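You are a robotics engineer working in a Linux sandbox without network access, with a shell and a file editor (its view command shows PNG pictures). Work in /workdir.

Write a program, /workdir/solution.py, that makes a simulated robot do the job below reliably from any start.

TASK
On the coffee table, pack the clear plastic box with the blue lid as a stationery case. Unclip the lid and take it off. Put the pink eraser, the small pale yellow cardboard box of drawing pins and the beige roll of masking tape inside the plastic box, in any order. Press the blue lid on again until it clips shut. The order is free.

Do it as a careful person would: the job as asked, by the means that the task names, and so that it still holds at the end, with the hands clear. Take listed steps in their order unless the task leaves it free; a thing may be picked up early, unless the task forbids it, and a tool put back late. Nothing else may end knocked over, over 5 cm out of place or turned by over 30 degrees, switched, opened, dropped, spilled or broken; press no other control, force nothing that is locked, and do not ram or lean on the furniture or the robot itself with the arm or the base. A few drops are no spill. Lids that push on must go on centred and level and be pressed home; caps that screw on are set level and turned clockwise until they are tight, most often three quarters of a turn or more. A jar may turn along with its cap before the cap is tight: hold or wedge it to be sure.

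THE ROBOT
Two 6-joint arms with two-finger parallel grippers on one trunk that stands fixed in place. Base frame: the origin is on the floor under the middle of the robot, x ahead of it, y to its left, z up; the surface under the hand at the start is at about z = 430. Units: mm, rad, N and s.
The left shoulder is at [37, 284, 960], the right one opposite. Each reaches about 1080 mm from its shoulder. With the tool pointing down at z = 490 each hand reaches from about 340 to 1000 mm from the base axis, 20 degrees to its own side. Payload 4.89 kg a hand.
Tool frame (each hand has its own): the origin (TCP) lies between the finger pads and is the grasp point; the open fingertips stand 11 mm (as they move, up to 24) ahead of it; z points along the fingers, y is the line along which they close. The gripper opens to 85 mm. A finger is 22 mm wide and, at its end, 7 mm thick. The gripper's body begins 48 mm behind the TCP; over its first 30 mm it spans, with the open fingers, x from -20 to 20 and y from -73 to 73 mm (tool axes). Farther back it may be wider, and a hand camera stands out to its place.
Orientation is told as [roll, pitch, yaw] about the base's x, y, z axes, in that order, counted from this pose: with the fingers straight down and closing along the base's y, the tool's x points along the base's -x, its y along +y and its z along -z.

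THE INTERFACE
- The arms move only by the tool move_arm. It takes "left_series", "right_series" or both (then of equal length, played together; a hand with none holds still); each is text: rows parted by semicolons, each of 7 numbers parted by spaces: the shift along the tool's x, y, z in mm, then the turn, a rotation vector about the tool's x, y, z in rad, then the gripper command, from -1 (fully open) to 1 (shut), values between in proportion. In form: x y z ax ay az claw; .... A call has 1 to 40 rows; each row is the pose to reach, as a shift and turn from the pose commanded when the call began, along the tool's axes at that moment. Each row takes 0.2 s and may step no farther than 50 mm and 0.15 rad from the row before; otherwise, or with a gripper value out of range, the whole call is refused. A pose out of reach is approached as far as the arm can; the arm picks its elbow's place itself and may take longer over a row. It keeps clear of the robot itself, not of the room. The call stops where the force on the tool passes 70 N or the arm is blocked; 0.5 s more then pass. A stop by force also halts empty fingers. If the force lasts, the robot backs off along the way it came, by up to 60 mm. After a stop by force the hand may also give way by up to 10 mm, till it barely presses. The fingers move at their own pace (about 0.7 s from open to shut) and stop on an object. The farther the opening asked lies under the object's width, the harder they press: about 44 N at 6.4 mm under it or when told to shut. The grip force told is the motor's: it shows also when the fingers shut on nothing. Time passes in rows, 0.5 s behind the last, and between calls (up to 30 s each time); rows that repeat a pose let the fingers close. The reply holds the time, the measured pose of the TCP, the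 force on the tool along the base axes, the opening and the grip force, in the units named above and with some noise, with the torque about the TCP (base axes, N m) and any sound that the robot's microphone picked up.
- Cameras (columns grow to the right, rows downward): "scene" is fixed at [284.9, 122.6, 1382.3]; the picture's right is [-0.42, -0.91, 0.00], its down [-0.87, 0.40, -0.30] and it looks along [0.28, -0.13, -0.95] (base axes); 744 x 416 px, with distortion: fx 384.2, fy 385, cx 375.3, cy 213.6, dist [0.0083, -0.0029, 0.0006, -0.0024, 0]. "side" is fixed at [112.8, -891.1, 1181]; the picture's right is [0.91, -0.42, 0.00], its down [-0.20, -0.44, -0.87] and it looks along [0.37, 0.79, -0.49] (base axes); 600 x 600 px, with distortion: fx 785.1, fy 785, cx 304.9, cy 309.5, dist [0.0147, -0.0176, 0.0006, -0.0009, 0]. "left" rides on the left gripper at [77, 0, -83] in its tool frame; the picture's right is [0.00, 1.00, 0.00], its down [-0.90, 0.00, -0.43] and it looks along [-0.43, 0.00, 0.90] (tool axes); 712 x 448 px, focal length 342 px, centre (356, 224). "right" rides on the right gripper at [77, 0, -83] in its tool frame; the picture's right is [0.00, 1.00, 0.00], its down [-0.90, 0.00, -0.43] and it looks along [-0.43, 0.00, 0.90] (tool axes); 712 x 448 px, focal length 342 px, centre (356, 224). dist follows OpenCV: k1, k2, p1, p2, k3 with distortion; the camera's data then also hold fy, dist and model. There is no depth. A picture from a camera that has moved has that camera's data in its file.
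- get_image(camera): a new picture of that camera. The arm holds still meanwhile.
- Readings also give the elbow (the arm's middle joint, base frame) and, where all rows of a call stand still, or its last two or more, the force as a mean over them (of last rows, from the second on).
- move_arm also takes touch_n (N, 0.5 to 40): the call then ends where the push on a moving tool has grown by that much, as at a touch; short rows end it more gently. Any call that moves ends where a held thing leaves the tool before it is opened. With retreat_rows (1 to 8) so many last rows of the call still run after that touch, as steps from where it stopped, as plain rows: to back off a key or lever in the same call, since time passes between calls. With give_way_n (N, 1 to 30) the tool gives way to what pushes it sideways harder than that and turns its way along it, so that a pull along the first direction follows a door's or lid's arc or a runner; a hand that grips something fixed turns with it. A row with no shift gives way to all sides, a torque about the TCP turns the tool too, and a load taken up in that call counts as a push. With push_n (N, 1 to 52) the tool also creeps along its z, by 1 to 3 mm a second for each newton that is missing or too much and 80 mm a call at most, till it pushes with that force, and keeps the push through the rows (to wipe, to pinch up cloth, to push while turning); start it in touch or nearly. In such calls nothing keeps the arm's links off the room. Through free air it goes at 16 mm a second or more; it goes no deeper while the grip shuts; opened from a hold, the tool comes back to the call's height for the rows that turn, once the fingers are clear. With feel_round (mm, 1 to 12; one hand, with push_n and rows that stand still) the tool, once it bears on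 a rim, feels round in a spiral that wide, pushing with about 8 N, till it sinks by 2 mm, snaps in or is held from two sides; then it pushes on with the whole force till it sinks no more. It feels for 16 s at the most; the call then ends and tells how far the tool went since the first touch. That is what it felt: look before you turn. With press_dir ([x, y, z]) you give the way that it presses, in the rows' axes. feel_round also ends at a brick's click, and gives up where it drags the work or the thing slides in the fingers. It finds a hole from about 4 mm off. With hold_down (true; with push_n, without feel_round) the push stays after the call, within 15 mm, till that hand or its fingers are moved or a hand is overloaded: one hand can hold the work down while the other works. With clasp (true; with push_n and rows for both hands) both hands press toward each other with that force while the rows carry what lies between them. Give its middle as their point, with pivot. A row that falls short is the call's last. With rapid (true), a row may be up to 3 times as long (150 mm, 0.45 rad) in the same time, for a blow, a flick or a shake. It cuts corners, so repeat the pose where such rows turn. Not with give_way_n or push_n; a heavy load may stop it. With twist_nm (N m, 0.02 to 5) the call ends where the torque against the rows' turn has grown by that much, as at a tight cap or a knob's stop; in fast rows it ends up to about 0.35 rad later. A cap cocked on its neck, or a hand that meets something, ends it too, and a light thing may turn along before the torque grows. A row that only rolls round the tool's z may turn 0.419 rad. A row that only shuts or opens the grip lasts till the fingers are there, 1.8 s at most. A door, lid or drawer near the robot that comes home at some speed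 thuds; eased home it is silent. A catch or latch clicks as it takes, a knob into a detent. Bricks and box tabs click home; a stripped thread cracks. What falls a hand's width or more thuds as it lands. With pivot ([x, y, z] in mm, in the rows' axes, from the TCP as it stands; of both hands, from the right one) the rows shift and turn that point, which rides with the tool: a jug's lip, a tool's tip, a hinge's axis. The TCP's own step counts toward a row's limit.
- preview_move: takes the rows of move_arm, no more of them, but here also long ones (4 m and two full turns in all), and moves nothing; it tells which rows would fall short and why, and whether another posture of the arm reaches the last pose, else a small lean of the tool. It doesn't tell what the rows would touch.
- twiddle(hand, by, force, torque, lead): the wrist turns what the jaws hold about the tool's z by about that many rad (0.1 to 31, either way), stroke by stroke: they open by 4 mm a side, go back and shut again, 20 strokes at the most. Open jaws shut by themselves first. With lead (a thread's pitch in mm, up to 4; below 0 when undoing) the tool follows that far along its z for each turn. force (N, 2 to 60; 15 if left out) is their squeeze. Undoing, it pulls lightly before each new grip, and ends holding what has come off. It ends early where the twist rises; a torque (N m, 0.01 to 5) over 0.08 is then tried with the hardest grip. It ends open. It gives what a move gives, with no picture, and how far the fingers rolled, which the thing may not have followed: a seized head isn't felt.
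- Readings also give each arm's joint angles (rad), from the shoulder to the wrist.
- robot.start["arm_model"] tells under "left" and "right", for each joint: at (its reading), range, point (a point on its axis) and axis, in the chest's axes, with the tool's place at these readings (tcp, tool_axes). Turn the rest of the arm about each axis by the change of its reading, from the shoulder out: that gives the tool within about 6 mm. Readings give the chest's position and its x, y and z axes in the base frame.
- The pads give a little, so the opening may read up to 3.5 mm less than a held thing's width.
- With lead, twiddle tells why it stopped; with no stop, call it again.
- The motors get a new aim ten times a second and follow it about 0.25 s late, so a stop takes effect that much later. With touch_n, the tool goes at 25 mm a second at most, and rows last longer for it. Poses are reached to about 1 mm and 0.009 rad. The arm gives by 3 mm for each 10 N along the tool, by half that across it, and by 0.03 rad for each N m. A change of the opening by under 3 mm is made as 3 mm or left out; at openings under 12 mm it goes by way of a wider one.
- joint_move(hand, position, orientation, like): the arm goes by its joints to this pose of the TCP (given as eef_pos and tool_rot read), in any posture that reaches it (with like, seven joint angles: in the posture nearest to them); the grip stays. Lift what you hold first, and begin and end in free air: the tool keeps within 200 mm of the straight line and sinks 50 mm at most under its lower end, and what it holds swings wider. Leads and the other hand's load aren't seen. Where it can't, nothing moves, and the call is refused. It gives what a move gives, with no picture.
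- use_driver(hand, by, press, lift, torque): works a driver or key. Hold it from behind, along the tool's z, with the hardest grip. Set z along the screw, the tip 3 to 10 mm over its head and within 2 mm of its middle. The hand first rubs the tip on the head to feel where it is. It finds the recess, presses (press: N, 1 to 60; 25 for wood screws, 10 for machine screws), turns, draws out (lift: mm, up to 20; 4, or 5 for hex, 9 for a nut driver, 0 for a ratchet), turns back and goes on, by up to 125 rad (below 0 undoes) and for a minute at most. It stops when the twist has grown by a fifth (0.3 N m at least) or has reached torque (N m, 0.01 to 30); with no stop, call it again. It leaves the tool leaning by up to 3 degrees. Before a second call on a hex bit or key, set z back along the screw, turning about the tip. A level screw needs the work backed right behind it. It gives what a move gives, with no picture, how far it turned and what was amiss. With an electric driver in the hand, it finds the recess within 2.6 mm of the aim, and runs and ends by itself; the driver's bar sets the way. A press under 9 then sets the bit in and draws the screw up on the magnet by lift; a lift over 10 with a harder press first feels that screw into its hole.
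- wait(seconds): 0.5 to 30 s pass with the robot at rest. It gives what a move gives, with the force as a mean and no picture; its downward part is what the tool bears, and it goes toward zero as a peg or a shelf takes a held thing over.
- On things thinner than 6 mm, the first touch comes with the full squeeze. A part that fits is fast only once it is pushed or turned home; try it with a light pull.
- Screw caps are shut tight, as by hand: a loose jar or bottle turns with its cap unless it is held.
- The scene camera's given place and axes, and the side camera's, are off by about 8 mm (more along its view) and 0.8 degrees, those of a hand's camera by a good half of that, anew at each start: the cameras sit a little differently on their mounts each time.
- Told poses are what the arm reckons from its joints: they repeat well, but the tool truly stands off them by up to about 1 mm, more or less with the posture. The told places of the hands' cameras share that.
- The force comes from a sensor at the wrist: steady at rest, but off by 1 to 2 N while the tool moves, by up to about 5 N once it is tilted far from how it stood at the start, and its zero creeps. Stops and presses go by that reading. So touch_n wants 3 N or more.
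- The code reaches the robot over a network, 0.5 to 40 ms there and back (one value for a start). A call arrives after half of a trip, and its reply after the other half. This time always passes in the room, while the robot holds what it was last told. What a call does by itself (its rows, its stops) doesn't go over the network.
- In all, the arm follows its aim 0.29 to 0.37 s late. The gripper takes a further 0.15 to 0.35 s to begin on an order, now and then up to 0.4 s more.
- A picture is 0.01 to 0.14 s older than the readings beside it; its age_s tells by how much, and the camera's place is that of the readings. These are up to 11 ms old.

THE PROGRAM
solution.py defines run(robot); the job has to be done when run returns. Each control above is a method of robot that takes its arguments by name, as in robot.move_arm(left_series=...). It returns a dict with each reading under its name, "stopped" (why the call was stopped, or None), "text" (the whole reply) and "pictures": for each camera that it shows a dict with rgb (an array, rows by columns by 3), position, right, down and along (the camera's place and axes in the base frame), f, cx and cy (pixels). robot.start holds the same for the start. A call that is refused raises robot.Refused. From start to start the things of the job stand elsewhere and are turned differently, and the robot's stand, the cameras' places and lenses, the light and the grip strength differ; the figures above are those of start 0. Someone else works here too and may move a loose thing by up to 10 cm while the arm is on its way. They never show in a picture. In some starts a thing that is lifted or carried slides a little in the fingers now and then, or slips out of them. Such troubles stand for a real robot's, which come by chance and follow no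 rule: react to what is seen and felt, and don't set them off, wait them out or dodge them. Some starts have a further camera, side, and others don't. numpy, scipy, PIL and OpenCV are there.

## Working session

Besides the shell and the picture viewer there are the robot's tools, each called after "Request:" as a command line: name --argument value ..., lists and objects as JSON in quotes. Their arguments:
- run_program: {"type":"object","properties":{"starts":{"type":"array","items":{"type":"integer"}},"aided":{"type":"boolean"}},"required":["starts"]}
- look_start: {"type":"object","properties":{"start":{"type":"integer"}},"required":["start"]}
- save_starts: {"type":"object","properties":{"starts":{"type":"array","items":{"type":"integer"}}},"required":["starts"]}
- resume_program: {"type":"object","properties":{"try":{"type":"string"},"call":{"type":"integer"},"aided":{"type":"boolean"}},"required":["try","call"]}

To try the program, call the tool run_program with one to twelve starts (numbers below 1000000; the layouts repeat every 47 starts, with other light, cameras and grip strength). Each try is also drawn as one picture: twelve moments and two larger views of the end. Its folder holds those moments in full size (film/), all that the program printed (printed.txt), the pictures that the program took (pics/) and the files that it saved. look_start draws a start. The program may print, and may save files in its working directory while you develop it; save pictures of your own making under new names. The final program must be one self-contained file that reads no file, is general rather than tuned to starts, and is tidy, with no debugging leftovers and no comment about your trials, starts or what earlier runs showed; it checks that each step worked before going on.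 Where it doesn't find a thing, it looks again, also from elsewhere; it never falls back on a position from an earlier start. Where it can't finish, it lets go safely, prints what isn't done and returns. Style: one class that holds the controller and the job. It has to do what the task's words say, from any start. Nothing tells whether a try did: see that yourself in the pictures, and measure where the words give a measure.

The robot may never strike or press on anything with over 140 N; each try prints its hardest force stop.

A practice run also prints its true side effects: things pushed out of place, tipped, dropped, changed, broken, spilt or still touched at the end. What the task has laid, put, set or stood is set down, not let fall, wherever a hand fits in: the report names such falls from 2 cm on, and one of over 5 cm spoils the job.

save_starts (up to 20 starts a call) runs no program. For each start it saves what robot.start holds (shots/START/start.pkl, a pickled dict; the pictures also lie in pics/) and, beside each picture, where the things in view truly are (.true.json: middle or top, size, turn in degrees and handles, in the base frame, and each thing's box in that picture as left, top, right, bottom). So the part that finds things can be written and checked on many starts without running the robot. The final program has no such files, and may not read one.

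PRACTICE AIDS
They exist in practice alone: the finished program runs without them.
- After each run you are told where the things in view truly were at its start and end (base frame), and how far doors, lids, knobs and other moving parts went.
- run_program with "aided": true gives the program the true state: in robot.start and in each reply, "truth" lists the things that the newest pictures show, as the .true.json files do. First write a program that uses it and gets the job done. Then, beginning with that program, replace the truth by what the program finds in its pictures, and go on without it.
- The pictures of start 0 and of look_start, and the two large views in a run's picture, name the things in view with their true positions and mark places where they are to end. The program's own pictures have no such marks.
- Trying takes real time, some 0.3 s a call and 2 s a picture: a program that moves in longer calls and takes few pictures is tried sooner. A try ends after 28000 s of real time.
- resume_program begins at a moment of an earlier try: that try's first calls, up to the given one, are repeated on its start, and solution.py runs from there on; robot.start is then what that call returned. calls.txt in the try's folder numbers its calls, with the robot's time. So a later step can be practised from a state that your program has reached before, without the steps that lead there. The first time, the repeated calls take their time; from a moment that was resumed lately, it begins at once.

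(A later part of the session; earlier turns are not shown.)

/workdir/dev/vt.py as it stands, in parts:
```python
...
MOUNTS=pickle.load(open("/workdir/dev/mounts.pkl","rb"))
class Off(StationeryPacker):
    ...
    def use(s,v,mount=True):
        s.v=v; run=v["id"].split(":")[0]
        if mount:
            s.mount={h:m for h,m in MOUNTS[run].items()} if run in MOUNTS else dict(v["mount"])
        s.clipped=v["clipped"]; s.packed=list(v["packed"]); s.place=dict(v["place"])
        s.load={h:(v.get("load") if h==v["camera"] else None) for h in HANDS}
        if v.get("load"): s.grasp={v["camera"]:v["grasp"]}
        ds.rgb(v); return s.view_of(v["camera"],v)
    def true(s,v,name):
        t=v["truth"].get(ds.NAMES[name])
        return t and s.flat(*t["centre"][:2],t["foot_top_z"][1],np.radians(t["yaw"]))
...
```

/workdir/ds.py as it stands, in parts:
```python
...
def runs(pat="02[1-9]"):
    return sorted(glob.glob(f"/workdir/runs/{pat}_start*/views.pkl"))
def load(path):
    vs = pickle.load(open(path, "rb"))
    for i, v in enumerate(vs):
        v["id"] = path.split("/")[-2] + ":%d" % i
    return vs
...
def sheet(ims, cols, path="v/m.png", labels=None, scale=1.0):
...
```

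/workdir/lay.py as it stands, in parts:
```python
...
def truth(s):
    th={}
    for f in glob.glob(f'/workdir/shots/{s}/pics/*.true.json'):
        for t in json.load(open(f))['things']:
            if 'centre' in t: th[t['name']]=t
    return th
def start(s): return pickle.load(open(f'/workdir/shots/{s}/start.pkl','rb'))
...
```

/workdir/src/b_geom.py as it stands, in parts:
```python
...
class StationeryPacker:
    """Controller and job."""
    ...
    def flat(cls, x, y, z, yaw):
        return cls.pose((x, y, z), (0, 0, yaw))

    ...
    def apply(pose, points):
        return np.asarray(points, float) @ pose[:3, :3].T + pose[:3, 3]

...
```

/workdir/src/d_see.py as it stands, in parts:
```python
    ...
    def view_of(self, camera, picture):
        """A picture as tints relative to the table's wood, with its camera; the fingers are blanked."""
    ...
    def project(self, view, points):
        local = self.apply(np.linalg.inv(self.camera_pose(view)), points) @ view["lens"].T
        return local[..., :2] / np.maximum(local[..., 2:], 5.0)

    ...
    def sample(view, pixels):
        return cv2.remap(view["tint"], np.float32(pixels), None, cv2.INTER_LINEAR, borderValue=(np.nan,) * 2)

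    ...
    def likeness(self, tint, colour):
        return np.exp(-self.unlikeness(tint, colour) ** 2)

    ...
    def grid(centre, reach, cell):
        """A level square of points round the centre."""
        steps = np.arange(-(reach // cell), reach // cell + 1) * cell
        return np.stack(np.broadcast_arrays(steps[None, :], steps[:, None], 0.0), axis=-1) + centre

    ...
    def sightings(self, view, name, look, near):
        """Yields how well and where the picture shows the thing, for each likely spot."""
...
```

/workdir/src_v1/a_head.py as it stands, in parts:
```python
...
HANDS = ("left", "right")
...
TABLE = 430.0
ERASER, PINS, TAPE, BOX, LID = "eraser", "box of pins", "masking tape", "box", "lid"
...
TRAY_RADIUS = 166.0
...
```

View /workdir/runs/023_start46/film.png

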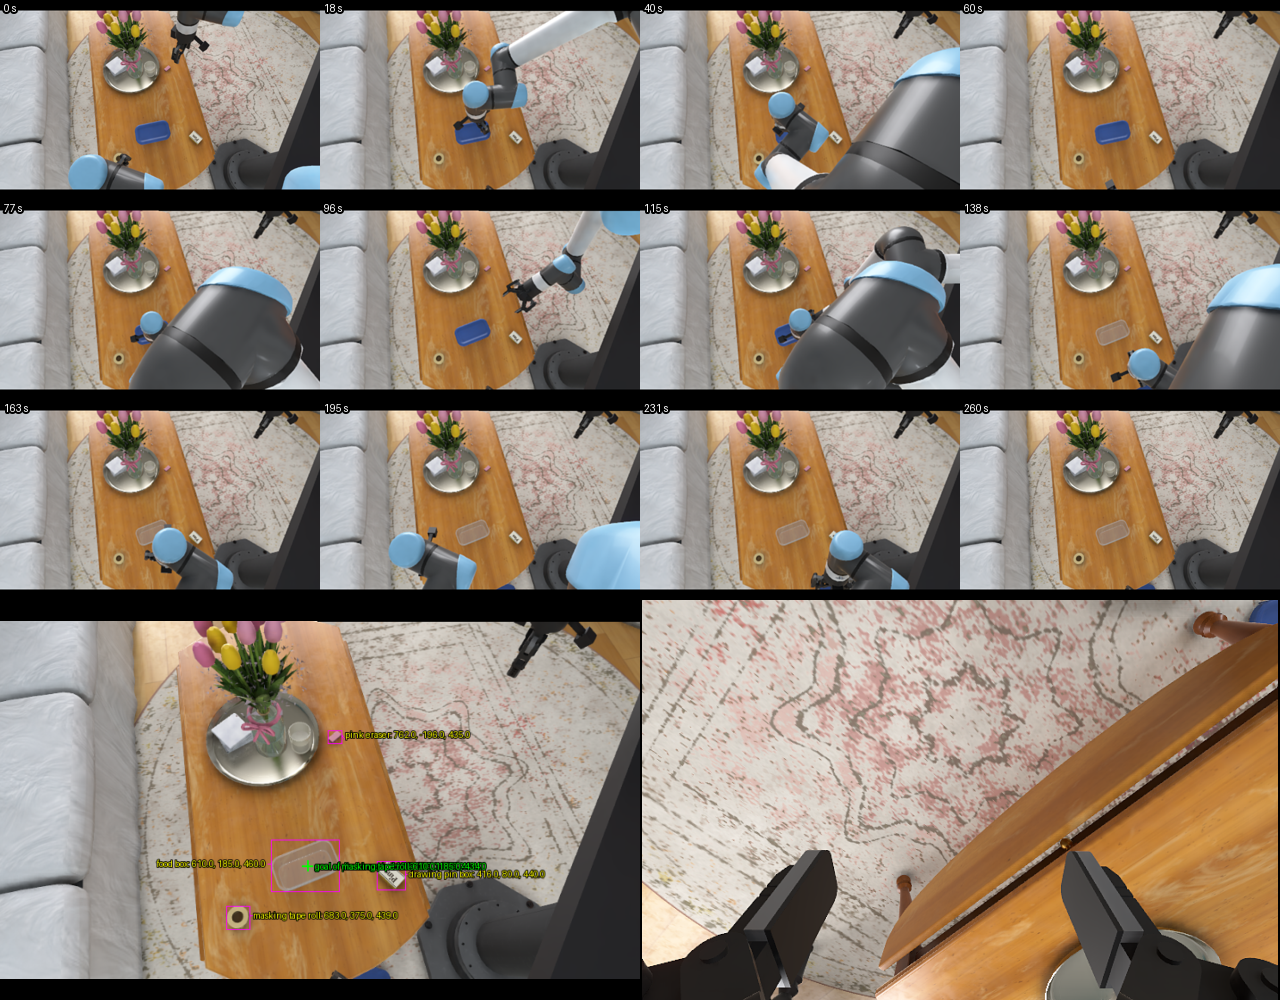

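```bash
cd /workdir && cat > dev/v6.py <<'E'
exec(open('/workdir/dev/vt.py').read())
from lay import truth
import warnings; warnings.simplefilter("ignore")
CELL=6.0
def plan(j): return j.grid((750,0,TABLE+8),900,CELL)
def find_tray(j,views):
    P=plan(j)
    wood=np.fmax.reduce([j.likeness(j.sample(v,j.project(v,P)),WOODEN) for v in views])
    wood=np.float32(np.nan_to_num(np.where(np.isnan(wood),np.nan,np.where(wood>0.3,1.0,-1.0))))
    r=np.linalg.norm(j.grid((0,0,0),TRAY_RADIUS+30,CELL),axis=-1)-TRAY_RADIUS
    out,ins=(r>0)&(r<24),(r<0)&(r>-24)
    k=out/out.sum()-ins/ins.sum()
    sc=cv2.filter2D(wood,-1,np.float32(k),borderType=cv2.BORDER_CONSTANT)/2
    sc-=cv2.filter2D(np.maximum(wood,0),-1,np.float32((r<-24)/(r<-24).sum()),borderType=cv2.BORDER_CONSTANT)
    pk=np.unravel_index(sc.argmax(),sc.shape)
    return P[pk][:2],sc,wood,P
ims=[];lab=[]
for s in range(60):
    st=start(s)
    class R: start=st
    j=StationeryPacker(R)
    b=truth(s)["food box"]; box=j.flat(*b["centre"][:2],0,np.radians(b["yaw"]+180)); t=j.apply(box,(48,-420,0))[:2]
    out=[]
    for cams in (("scene","left","right"),("scene","left","right","side")):
        views=[j.view_of(c,st["pictures"][c]) for c in cams]
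        c,sc,wood,P=find_tray(j,views)
        far=np.linalg.norm(P[...,:2]-t,axis=-1)>60
        out.append("%s sc %.2f false %.2f"%(c-t,sc.max(),sc[far].max()))
        if len(cams)==3 and s<24:
            im=np.dstack([np.uint8(127+wood*127)]*3); cv2.circle(im,tuple(np.int32((c-P[0,0,:2])/CELL)),int(TRAY_RADIUS/CELL),(255,0,0)); ims.append(im); lab.append(str(s))
    lid=[max([e[0] for e in j.sightings(v,LID,LOOKS[LID][0],None)],default=0) for v in views]
    print(s,*out,np.round(lid,2).tolist())
ds.sheet(ims,6,labels=lab)
E
python dev/v6.py
```

```text
0 [ 9.1 -4. ] sc 0.49 false 0.21 [ 9.1 -4. ] sc 0.50 false 0.29 [0.72, 0.77, 0.64, 0.84]
1 [-2. -2.] sc 0.62 false 0.24 [-2. -8.] sc 0.63 false 0.24 [0.96, 0.57, 0.0, 0.83]
2 [7.1 6. ] sc 0.63 false 0.21 [7.1 0. ] sc 0.71 false 0.21 [0.94, 0.8, 0.27, 0.85]
3 [ 9.1 -3. ] sc 0.45 false 0.20 [ 9.1 -3. ] sc 0.45 false 0.20 [0.85, 0.0, 0.58, 0.83]
4 [10.1  4. ] sc 0.53 false 0.23 [10.1  4. ] sc 0.53 false 0.21 [0.95, 0.0, 0.85, 0.86]
5 [6.1 0. ] sc 0.60 false 0.22 [6.1 0. ] sc 0.60 false 0.22 [0.94, 0.0, 0.0, 0.82]
6 [ -0.9 -10. ] sc 0.59 false 0.19 [ -0.9 -10. ] sc 0.59 false 0.27 [0.98, 0.0, 0.44, 0.73]
7 [  7.1 -14. ] sc 0.46 false 0.26 [ 19.1 -38. ] sc 0.30 false 0.26 [0.99, 0.82, 0.76, 0.86]
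8 [12.1 -5. ] sc 0.64 false 0.22 [12.1 -5. ] sc 0.64 false 0.22 [0.98, 0.0, 0.0, 0.9]
9 [7.1 2. ] sc 0.60 false 0.17 [7.1 2. ] sc 0.60 false 0.17 [0.89, 0.0, 0.0, 0.9]
10 [ 5.1 -4. ] sc 0.67 false 0.20 [ 5.1 -4. ] sc 0.67 false 0.20 [0.85, 0.93, 0.62, 0.92]
11 [ 11.1 -21. ] sc 0.58 false 0.25 [ 11.1 -21. ] sc 0.58 false 0.25 [0.98, 0.0, 0.47, 0.0]
12 [23.1 -5. ] sc 0.41 false 0.24 [23.1 -5. ] sc 0.40 false 0.22 [0.96, 0.91, 0.71, 0.0]
13 [  6.1 -12. ] sc 0.51 false 0.21 [  6.1 -12. ] sc 0.51 false 0.24 [0.83, 0.0, 0.39, 0.5]
14 [6.1 0. ] sc 0.52 false 0.19 [6.1 0. ] sc 0.52 false 0.20 [0.88, 0.21, 0.87, 0.84]
15 [ 8.1 -8. ] sc 0.77 false 0.19 [ 8.1 -8. ] sc 0.77 false 0.20 [0.73, 0.91, 0.0, 0.96]
16 [ -0.9 -23. ] sc 0.63 false 0.19 [ -0.9 -23. ] sc 0.63 false 0.19 [0.98, 0.88, 0.42, 0.8]
17 [ 0.1 12. ] sc 0.54 false 0.20 [ 0.1 12. ] sc 0.46 false 0.20 [0.85, 0.26, 0.76, 0.94]
18 [  4.1 -14. ] sc 0.54 false 0.21 [  4.1 -14. ] sc 0.54 false 0.23 [0.97, 0.29, 0.35, 0.58]
19 [  1.1 -19. ] sc 0.50 false 0.26 [  1.1 -19. ] sc 0.50 false 0.26 [0.88, 0.34, 0.41, 0.88]
20 [6.1 6. ] sc 0.68 false 0.20 [6.1 0. ] sc 0.72 false 0.20 [0.96, 0.66, 0.84, 0.78]
21 [  9.1 -15. ] sc 0.39 false 0.25 [ 9.1 -9. ] sc 0.39 false 0.26 [0.99, 0.52, 0.0, 0.82]
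22 [-0.9  1. ] sc 0.55 false 0.27 [-0.9  1. ] sc 0.55 false 0.27 [0.94, 0.48, 0.83, 0.89]
23 [10.1 -9. ] sc 0.59 false 0.26 [10.1 -9. ] sc 0.59 false 0.26 [0.91, 0.89, 0.35, 0.98]
24 [13.1  0. ] sc 0.45 false 0.21 [13.1  0. ] sc 0.45 false 0.21 [0.92, 0.97, 0.42, 0.88]
25 [3.1 2. ] sc 0.56 false 0.18 [3.1 2. ] sc 0.56 false 0.27 [0.99, 0.65, 0.66, 0.9]
26 [21.1  2. ] sc 0.53 false 0.31 [21.1  2. ] sc 0.50 false 0.31 [0.87, 0.92, 0.75, 0.0]
27 [ 8.1 10. ] sc 0.51 false 0.21 [ 8.1 10. ] sc 0.51 false 0.26 [0.96, 0.0, 0.82, 0.95]
28 [-3.9 -6. ] sc 0.57 false 0.21 [  2.1 -12. ] sc 0.45 false 0.19 [0.99, 0.46, 0.47, 0.97]
29 [ 9.1 -8. ] sc 0.70 false 0.25 [ 9.1 -8. ] sc 0.68 false 0.25 [0.83, 0.75, 0.36, 0.85]
30 [10.1  3. ] sc 0.42 false 0.24 [10.1  3. ] sc 0.45 false 0.24 [0.65, 0.0, 0.84, 0.85]
31 [13.1 -1. ] sc 0.48 false 0.25 [13.1 -1. ] sc 0.48 false 0.20 [0.99, 0.47, 0.32, 0.84]
32 [13.1 -2. ] sc 0.75 false 0.20 [13.1 -2. ] sc 0.75 false 0.29 [0.97, 0.82, 0.24, 0.83]
33 [13.1 18. ] sc 0.63 false 0.19 [13.1 18. ] sc 0.63 false 0.23 [0.85, 0.0, 0.0, 0.89]
34 [  3. -10.] sc 0.44 false 0.20 [  3. -10.] sc 0.44 false 0.22 [0.98, 0.58, 0.81, 0.95]
35 [21.1 13. ] sc 0.48 false 0.22 [9.1 1. ] sc 0.68 false 0.20 [0.95, 0.84, 0.59, 0.82]
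36 [2.1 5. ] sc 0.42 false 0.19 [2.1 5. ] sc 0.42 false 0.23 [0.7, 0.0, 0.0, 0.64]
37 [4.1 2. ] sc 0.57 false 0.23 [4.1 2. ] sc 0.59 false 0.23 [0.98, 0.0, 0.57, 0.81]
38 [  9.1 -21. ] sc 0.68 false 0.28 [  9.1 -21. ] sc 0.68 false 0.24 [0.83, 0.0, 0.67, 0.45]
39 [ 7.1 11. ] sc 0.55 false 0.26 [ 7.1 11. ] sc 0.55 false 0.26 [0.94, 0.45, 0.78, 0.95]
40 [ 5.1 -5. ] sc 0.79 false 0.20 [ 5.1 -5. ] sc 0.81 false 0.20 [0.87, 0.88, 0.0, 0.92]
41 [ 34.1 -10. ] sc 0.37 false 0.23 [ 28.1 -16. ] sc 0.34 false 0.23 [0.92, 0.3, 0.2, 0.86]
42 [11.1  2. ] sc 0.48 false 0.21 [11.1  2. ] sc 0.48 false 0.22 [0.92, 0.84, 0.42, 0.88]
43 [ 7.1 -1. ] sc 0.53 false 0.20 [ 7.1 -1. ] sc 0.53 false 0.22 [0.84, 0.86, 0.84, 0.96]
44 [-3.9  5. ] sc 0.63 false 0.19 [-3.9  5. ] sc 0.63 false 0.26 [0.93, 0.92, 0.8, 0.8]
45 [4.1 8. ] sc 0.45 false 0.29 [10.1  2. ] sc 0.48 false 0.29 [0.86, 0.92, 0.77, 0.83]
46 [2.1 6. ] sc 0.61 false 0.18 [8.1 0. ] sc 0.66 false 0.25 [0.95, 0.88, 0.35, 0.62]
47 [9.1 2. ] sc 0.50 false 0.21 [9.1 2. ] sc 0.50 false 0.18 [0.73, 0.44, 0.69, 0.84]
48 [  4. -14.] sc 0.61 false 0.21 [  4. -14.] sc 0.60 false 0.21 [0.89, 0.97, 0.9, 0.85]
49 [13.1  6. ] sc 0.48 false 0.21 [13.1  6. ] sc 0.48 false 0.22 [0.95, 0.0, 0.56, 0.89]
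50 [15.1  9. ] sc 0.47 false 0.25 [21.1  3. ] sc 0.61 false 0.21 [0.8, 0.85, 0.78, 0.82]
51 [ 10.1 -14. ] sc 0.73 false 0.24 [ 10.1 -14. ] sc 0.73 false 0.24 [0.99, 0.67, 0.83, 0.86]
52 [12.1  6. ] sc 0.68 false 0.19 [12.1  6. ] sc 0.71 false 0.24 [0.98, 0.0, 0.0, 0.87]
53 [35.1 -4. ] sc 0.57 false 0.30 [35.1 -4. ] sc 0.57 false 0.30 [0.95, 0.0, 0.0, 0.82]
54 [19.1 -2. ] sc 0.68 false 0.23 [19.1 -2. ] sc 0.69 false 0.24 [0.91, 0.0, 0.83, 0.7]
55 [24.1  1. ] sc 0.65 false 0.30 [24.1  1. ] sc 0.66 false 0.30 [0.84, 0.0, 0.21, 0.82]
56 [-10.9  -4. ] sc 0.31 false 0.19 [-10.9  -4. ] sc 0.31 false 0.22 [0.99, 0.0, 0.0, 0.86]
57 [17.1  2. ] sc 0.45 false 0.24 [17.1  2. ] sc 0.45 false 0.23 [0.81, 0.94, 0.53, 0.75]
58 [23.1  2. ] sc 0.54 false 0.25 [23.1  2. ] sc 0.59 false 0.31 [0.99, 0.84, 0.82, 0.69]
59 [-0.9  1. ] sc 0.49 false 0.21 [-0.9  1. ] sc 0.49 false 0.26 [0.83, 0.0, 0.87, 0.81]
```

View /workdir/v/m.png

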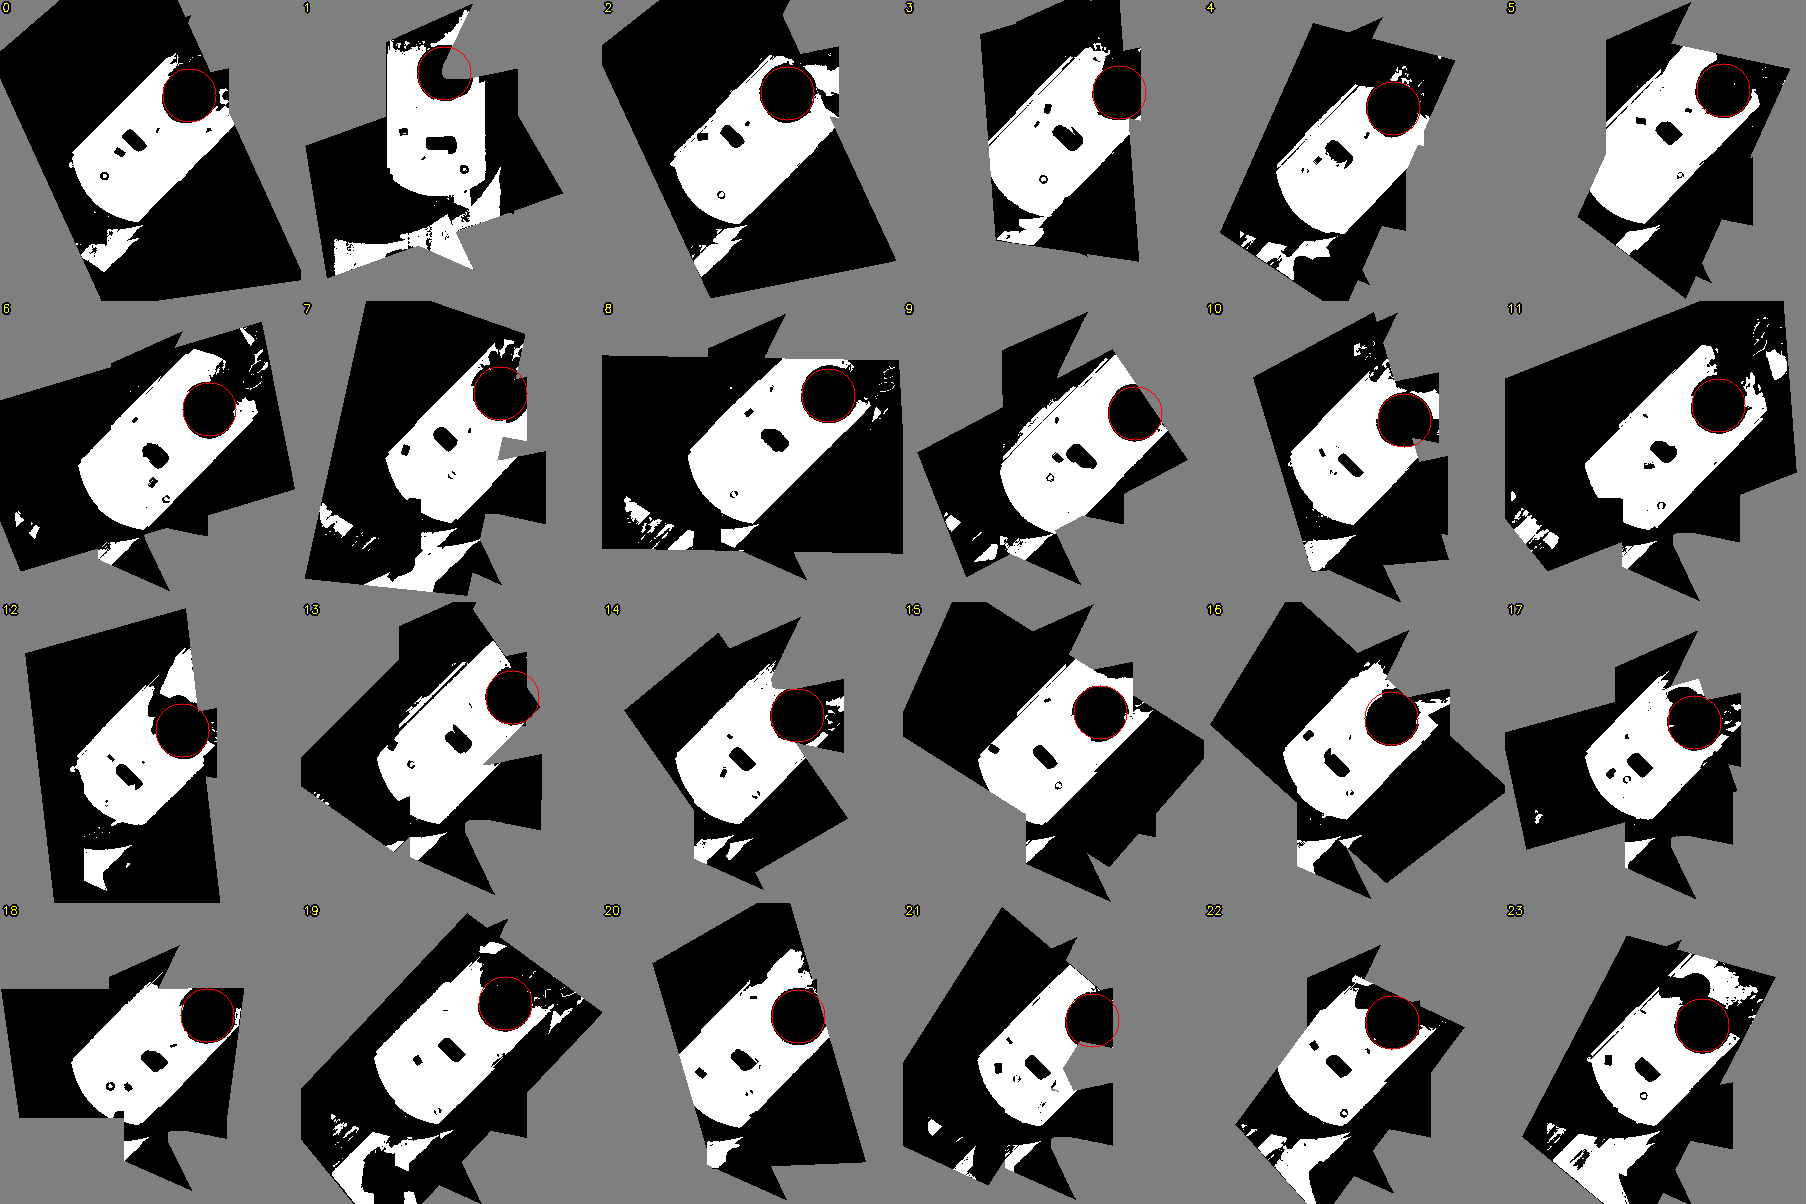

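```bash
cd /workdir && cat > dev/v6.py <<'E'
exec(open('/workdir/dev/vt.py').read())
from lay import truth
import warnings; warnings.simplefilter("ignore")
CELL=4.0
def votes(j,views,P):
    l=np.array([j.likeness(j.sample(v,j.project(v,P)),WOODEN) for v in views])
    return (l>0.3).sum(0),np.isfinite(l).sum(0)
def find_tray(j,views,h,mode):
    P=j.grid((750,0,TABLE+h),800,CELL)
    w,n=votes(j,views,P)
    wood=np.float32((2*w-n)/np.maximum(n,1)) if mode==0 else np.float32(np.where(w>0,1,-1)*(n>0))
    r=np.linalg.norm(j.grid((0,0,0),TRAY_RADIUS+30,CELL),axis=-1)-TRAY_RADIUS
    out,ins=(r>0)&(r<20),(r<0)&(r>-20)
    k=out/out.sum()-ins/ins.sum()
    sc=cv2.filter2D(wood,-1,np.float32(k),borderType=cv2.BORDER_CONSTANT)/2
    sc-=cv2.filter2D(np.maximum(wood,0),-1,np.float32((r<-20)/(r<-20).sum()),borderType=cv2.BORDER_CONSTANT)
    pk=np.unravel_index(sc.argmax(),sc.shape)
    return P[pk][:2],sc,wood,P
res=collections.defaultdict(list)
for s in range(60):
    st=start(s)
    class R: start=st
    j=StationeryPacker(R)
    b=truth(s)["food box"]; box=j.flat(*b["centre"][:2],0,np.radians(b["yaw"]+180)); t=j.apply(box,(48,-420,0))[:2]
    views=[j.view_of(c,st["pictures"][c]) for c in ("scene","left","right")]
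    for h in (14,22):
      for mode in (0,1):
        c,sc,wood,P=find_tray(j,views,h,mode)
        far=np.linalg.norm(P[...,:2]-t,axis=-1)>60
        res[h,mode].append((*(c-t),sc.max(),sc[far].max()))
np.set_printoptions(precision=2)
for k,r in res.items():
    r=np.array(r); d=np.hypot(r[:,0],r[:,1]); print(k,r[:,:2].mean(0),np.percentile(d,[50,90,100]),np.sort(r[:,2])[:4],np.sort(r[:,3])[-3:])
j=Off()
for run in ds.runs("02[23]"):
    if run.split("/")[-2] not in MOUNTS: continue
    al=ds.load(run); box=j.true(al[0],BOX)
    if box is None: continue
    if box[:3,0]@(1,1,0)<0: box=box@j.flat(0,0,0,np.pi)
    t=j.apply(box,(48,-420,0))[:2]
    views=[j.use(v) for v in al if v["camera"] in HANDS and "survey" in v["stack"]]
    print(run.split("/")[-2],len(views),*[(find_tray(j,views,h,m)[0]-t,"%.2f"%find_tray(j,views,h,m)[1].max()) for h,m in ((14,0),(22,0),(22,1))])
E
python dev/v6.py
```

```text
(14, 0) [1.4  2.69] [10.3  24.43 36.4 ] [0.2  0.3  0.32 0.32] [0.24 0.24 0.24]
(14, 1) [ 4.6  -0.31] [10.21 22.15 32.36] [0.32 0.36 0.37 0.38] [0.24 0.25 0.26]
(22, 0) [-3.6   3.49] [11.   25.37 40.06] [0.19 0.3  0.32 0.33] [0.23 0.24 0.25]
(22, 1) [-0.6   0.42] [ 9.98 21.26 30.53] [0.31 0.34 0.35 0.35] [0.24 0.24 0.27]
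022_start1 15 (array([0., 0.]), '0.45') (array([0., 4.]), '0.49') (array([0., 4.]), '0.72')
022_start2 15 (array([1.07, 4.04]), '0.37') (array([-2.93,  4.04]), '0.43') (array([1.07, 4.04]), '0.65')
022_start30 15 (array([0.07, 3.04]), '0.24') (array([-3.93,  7.04]), '0.22') (array([-3.93,  3.04]), '0.33')
022_start33 15 (array([-0.93, 20.04]), '0.22') (array([-4.93, 16.04]), '0.21') (array([-4.93, 12.04]), '0.41')
022_start36 5 (array([8.07, 7.04]), '0.23') (array([-3.93,  7.04]), '0.23') (array([-3.93,  7.04]), '0.33')
022_start37 15 (array([4.07, 6.04]), '0.47') (array([-3.93,  2.04]), '0.51') (array([-3.93,  2.04]), '0.70')
022_start41 15 (array([2.07, 0.04]), '0.31') (array([-5.93,  0.04]), '0.31') (array([-1.93,  0.04]), '0.45')
022_start50 15 (array([5.07, 5.04]), '0.42') (array([-2.93,  1.04]), '0.47') (array([-2.93,  1.04]), '0.77')
022_start76 15 (array([-0.93,  4.04]), '0.40') (array([-4.93,  0.04]), '0.49') (array([-0.93,  0.04]), '0.77')
022_start9 15 (array([3.07, 2.04]), '0.37') (array([-4.93,  2.04]), '0.37') (array([-4.93, -1.96]), '0.74')
023_start0 15 (array([3.07, 6.04]), '0.47') (array([-0.93,  6.04]), '0.54') (array([3.07, 2.04]), '0.83')
023_start1 15 (array([0., 0.]), '0.44') (array([0., 4.]), '0.49') (array([0., 4.]), '0.71')
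023_start12 15 (array([3.07, 3.04]), '0.48') (array([-0.93,  3.04]), '0.53') (array([-0.93, -0.96]), '0.68')
023_start33 15 (array([-0.93, 20.04]), '0.21') (array([-4.93, 16.04]), '0.21') (array([-4.93, 12.04]), '0.41')
023_start36 13 (array([ 8.07, 11.04]), '0.26') (array([-3.93,  7.04]), '0.29') (array([0.07, 7.04]), '0.49')
023_start37 15 (array([4.07, 6.04]), '0.40') (array([-3.93,  6.04]), '0.40') (array([-3.93,  2.04]), '0.52')
023_start46 15 (array([2.07, 2.04]), '0.51') (array([-1.93,  2.04]), '0.56') (array([-1.93,  2.04]), '0.78')
023_start7 15 (array([5.07, 2.04]), '0.50') (array([1.07, 2.04]), '0.57') (array([1.07, 2.04]), '0.75')
023_start9 15 (array([3.07, 2.04]), '0.37') (array([-4.93,  2.04]), '0.37') (array([-4.93, -1.96]), '0.73')
```

```bash
cd /workdir && cat > dev/v7.py <<'E'
exec(open('/workdir/dev/vt.py').read())
j=Off(); ims=[];lab=[]
for run in ds.runs("02[23]"):
    al=ds.load(run)
    vs=[v for v in al if v["stack"][2]=="put_in" and PINS in v["packed"]]
    for v in vs[-1:]:
        view=j.use(v); b=j.true(v,BOX); c=np.int32(j.project(view,b[:3,3]-(0,0,40)))
        x0,y0=np.clip(c[0]-160,0,712-320),np.clip(c[1]-170,0,448-340)
        ims.append(v["rgb"][y0:y0+340,x0:x0+320]); lab.append(v["id"])
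        if len(ims)%2: 
            l=np.nan_to_num(j.likeness(view["tint"],WHITE)); ims.append(np.uint8(l*255)[y0:y0+340,x0:x0+320]); lab.append("")
ds.sheet(ims[:18],6,labels=lab)
E
python dev/v7.py
```

```text
(no output)
```

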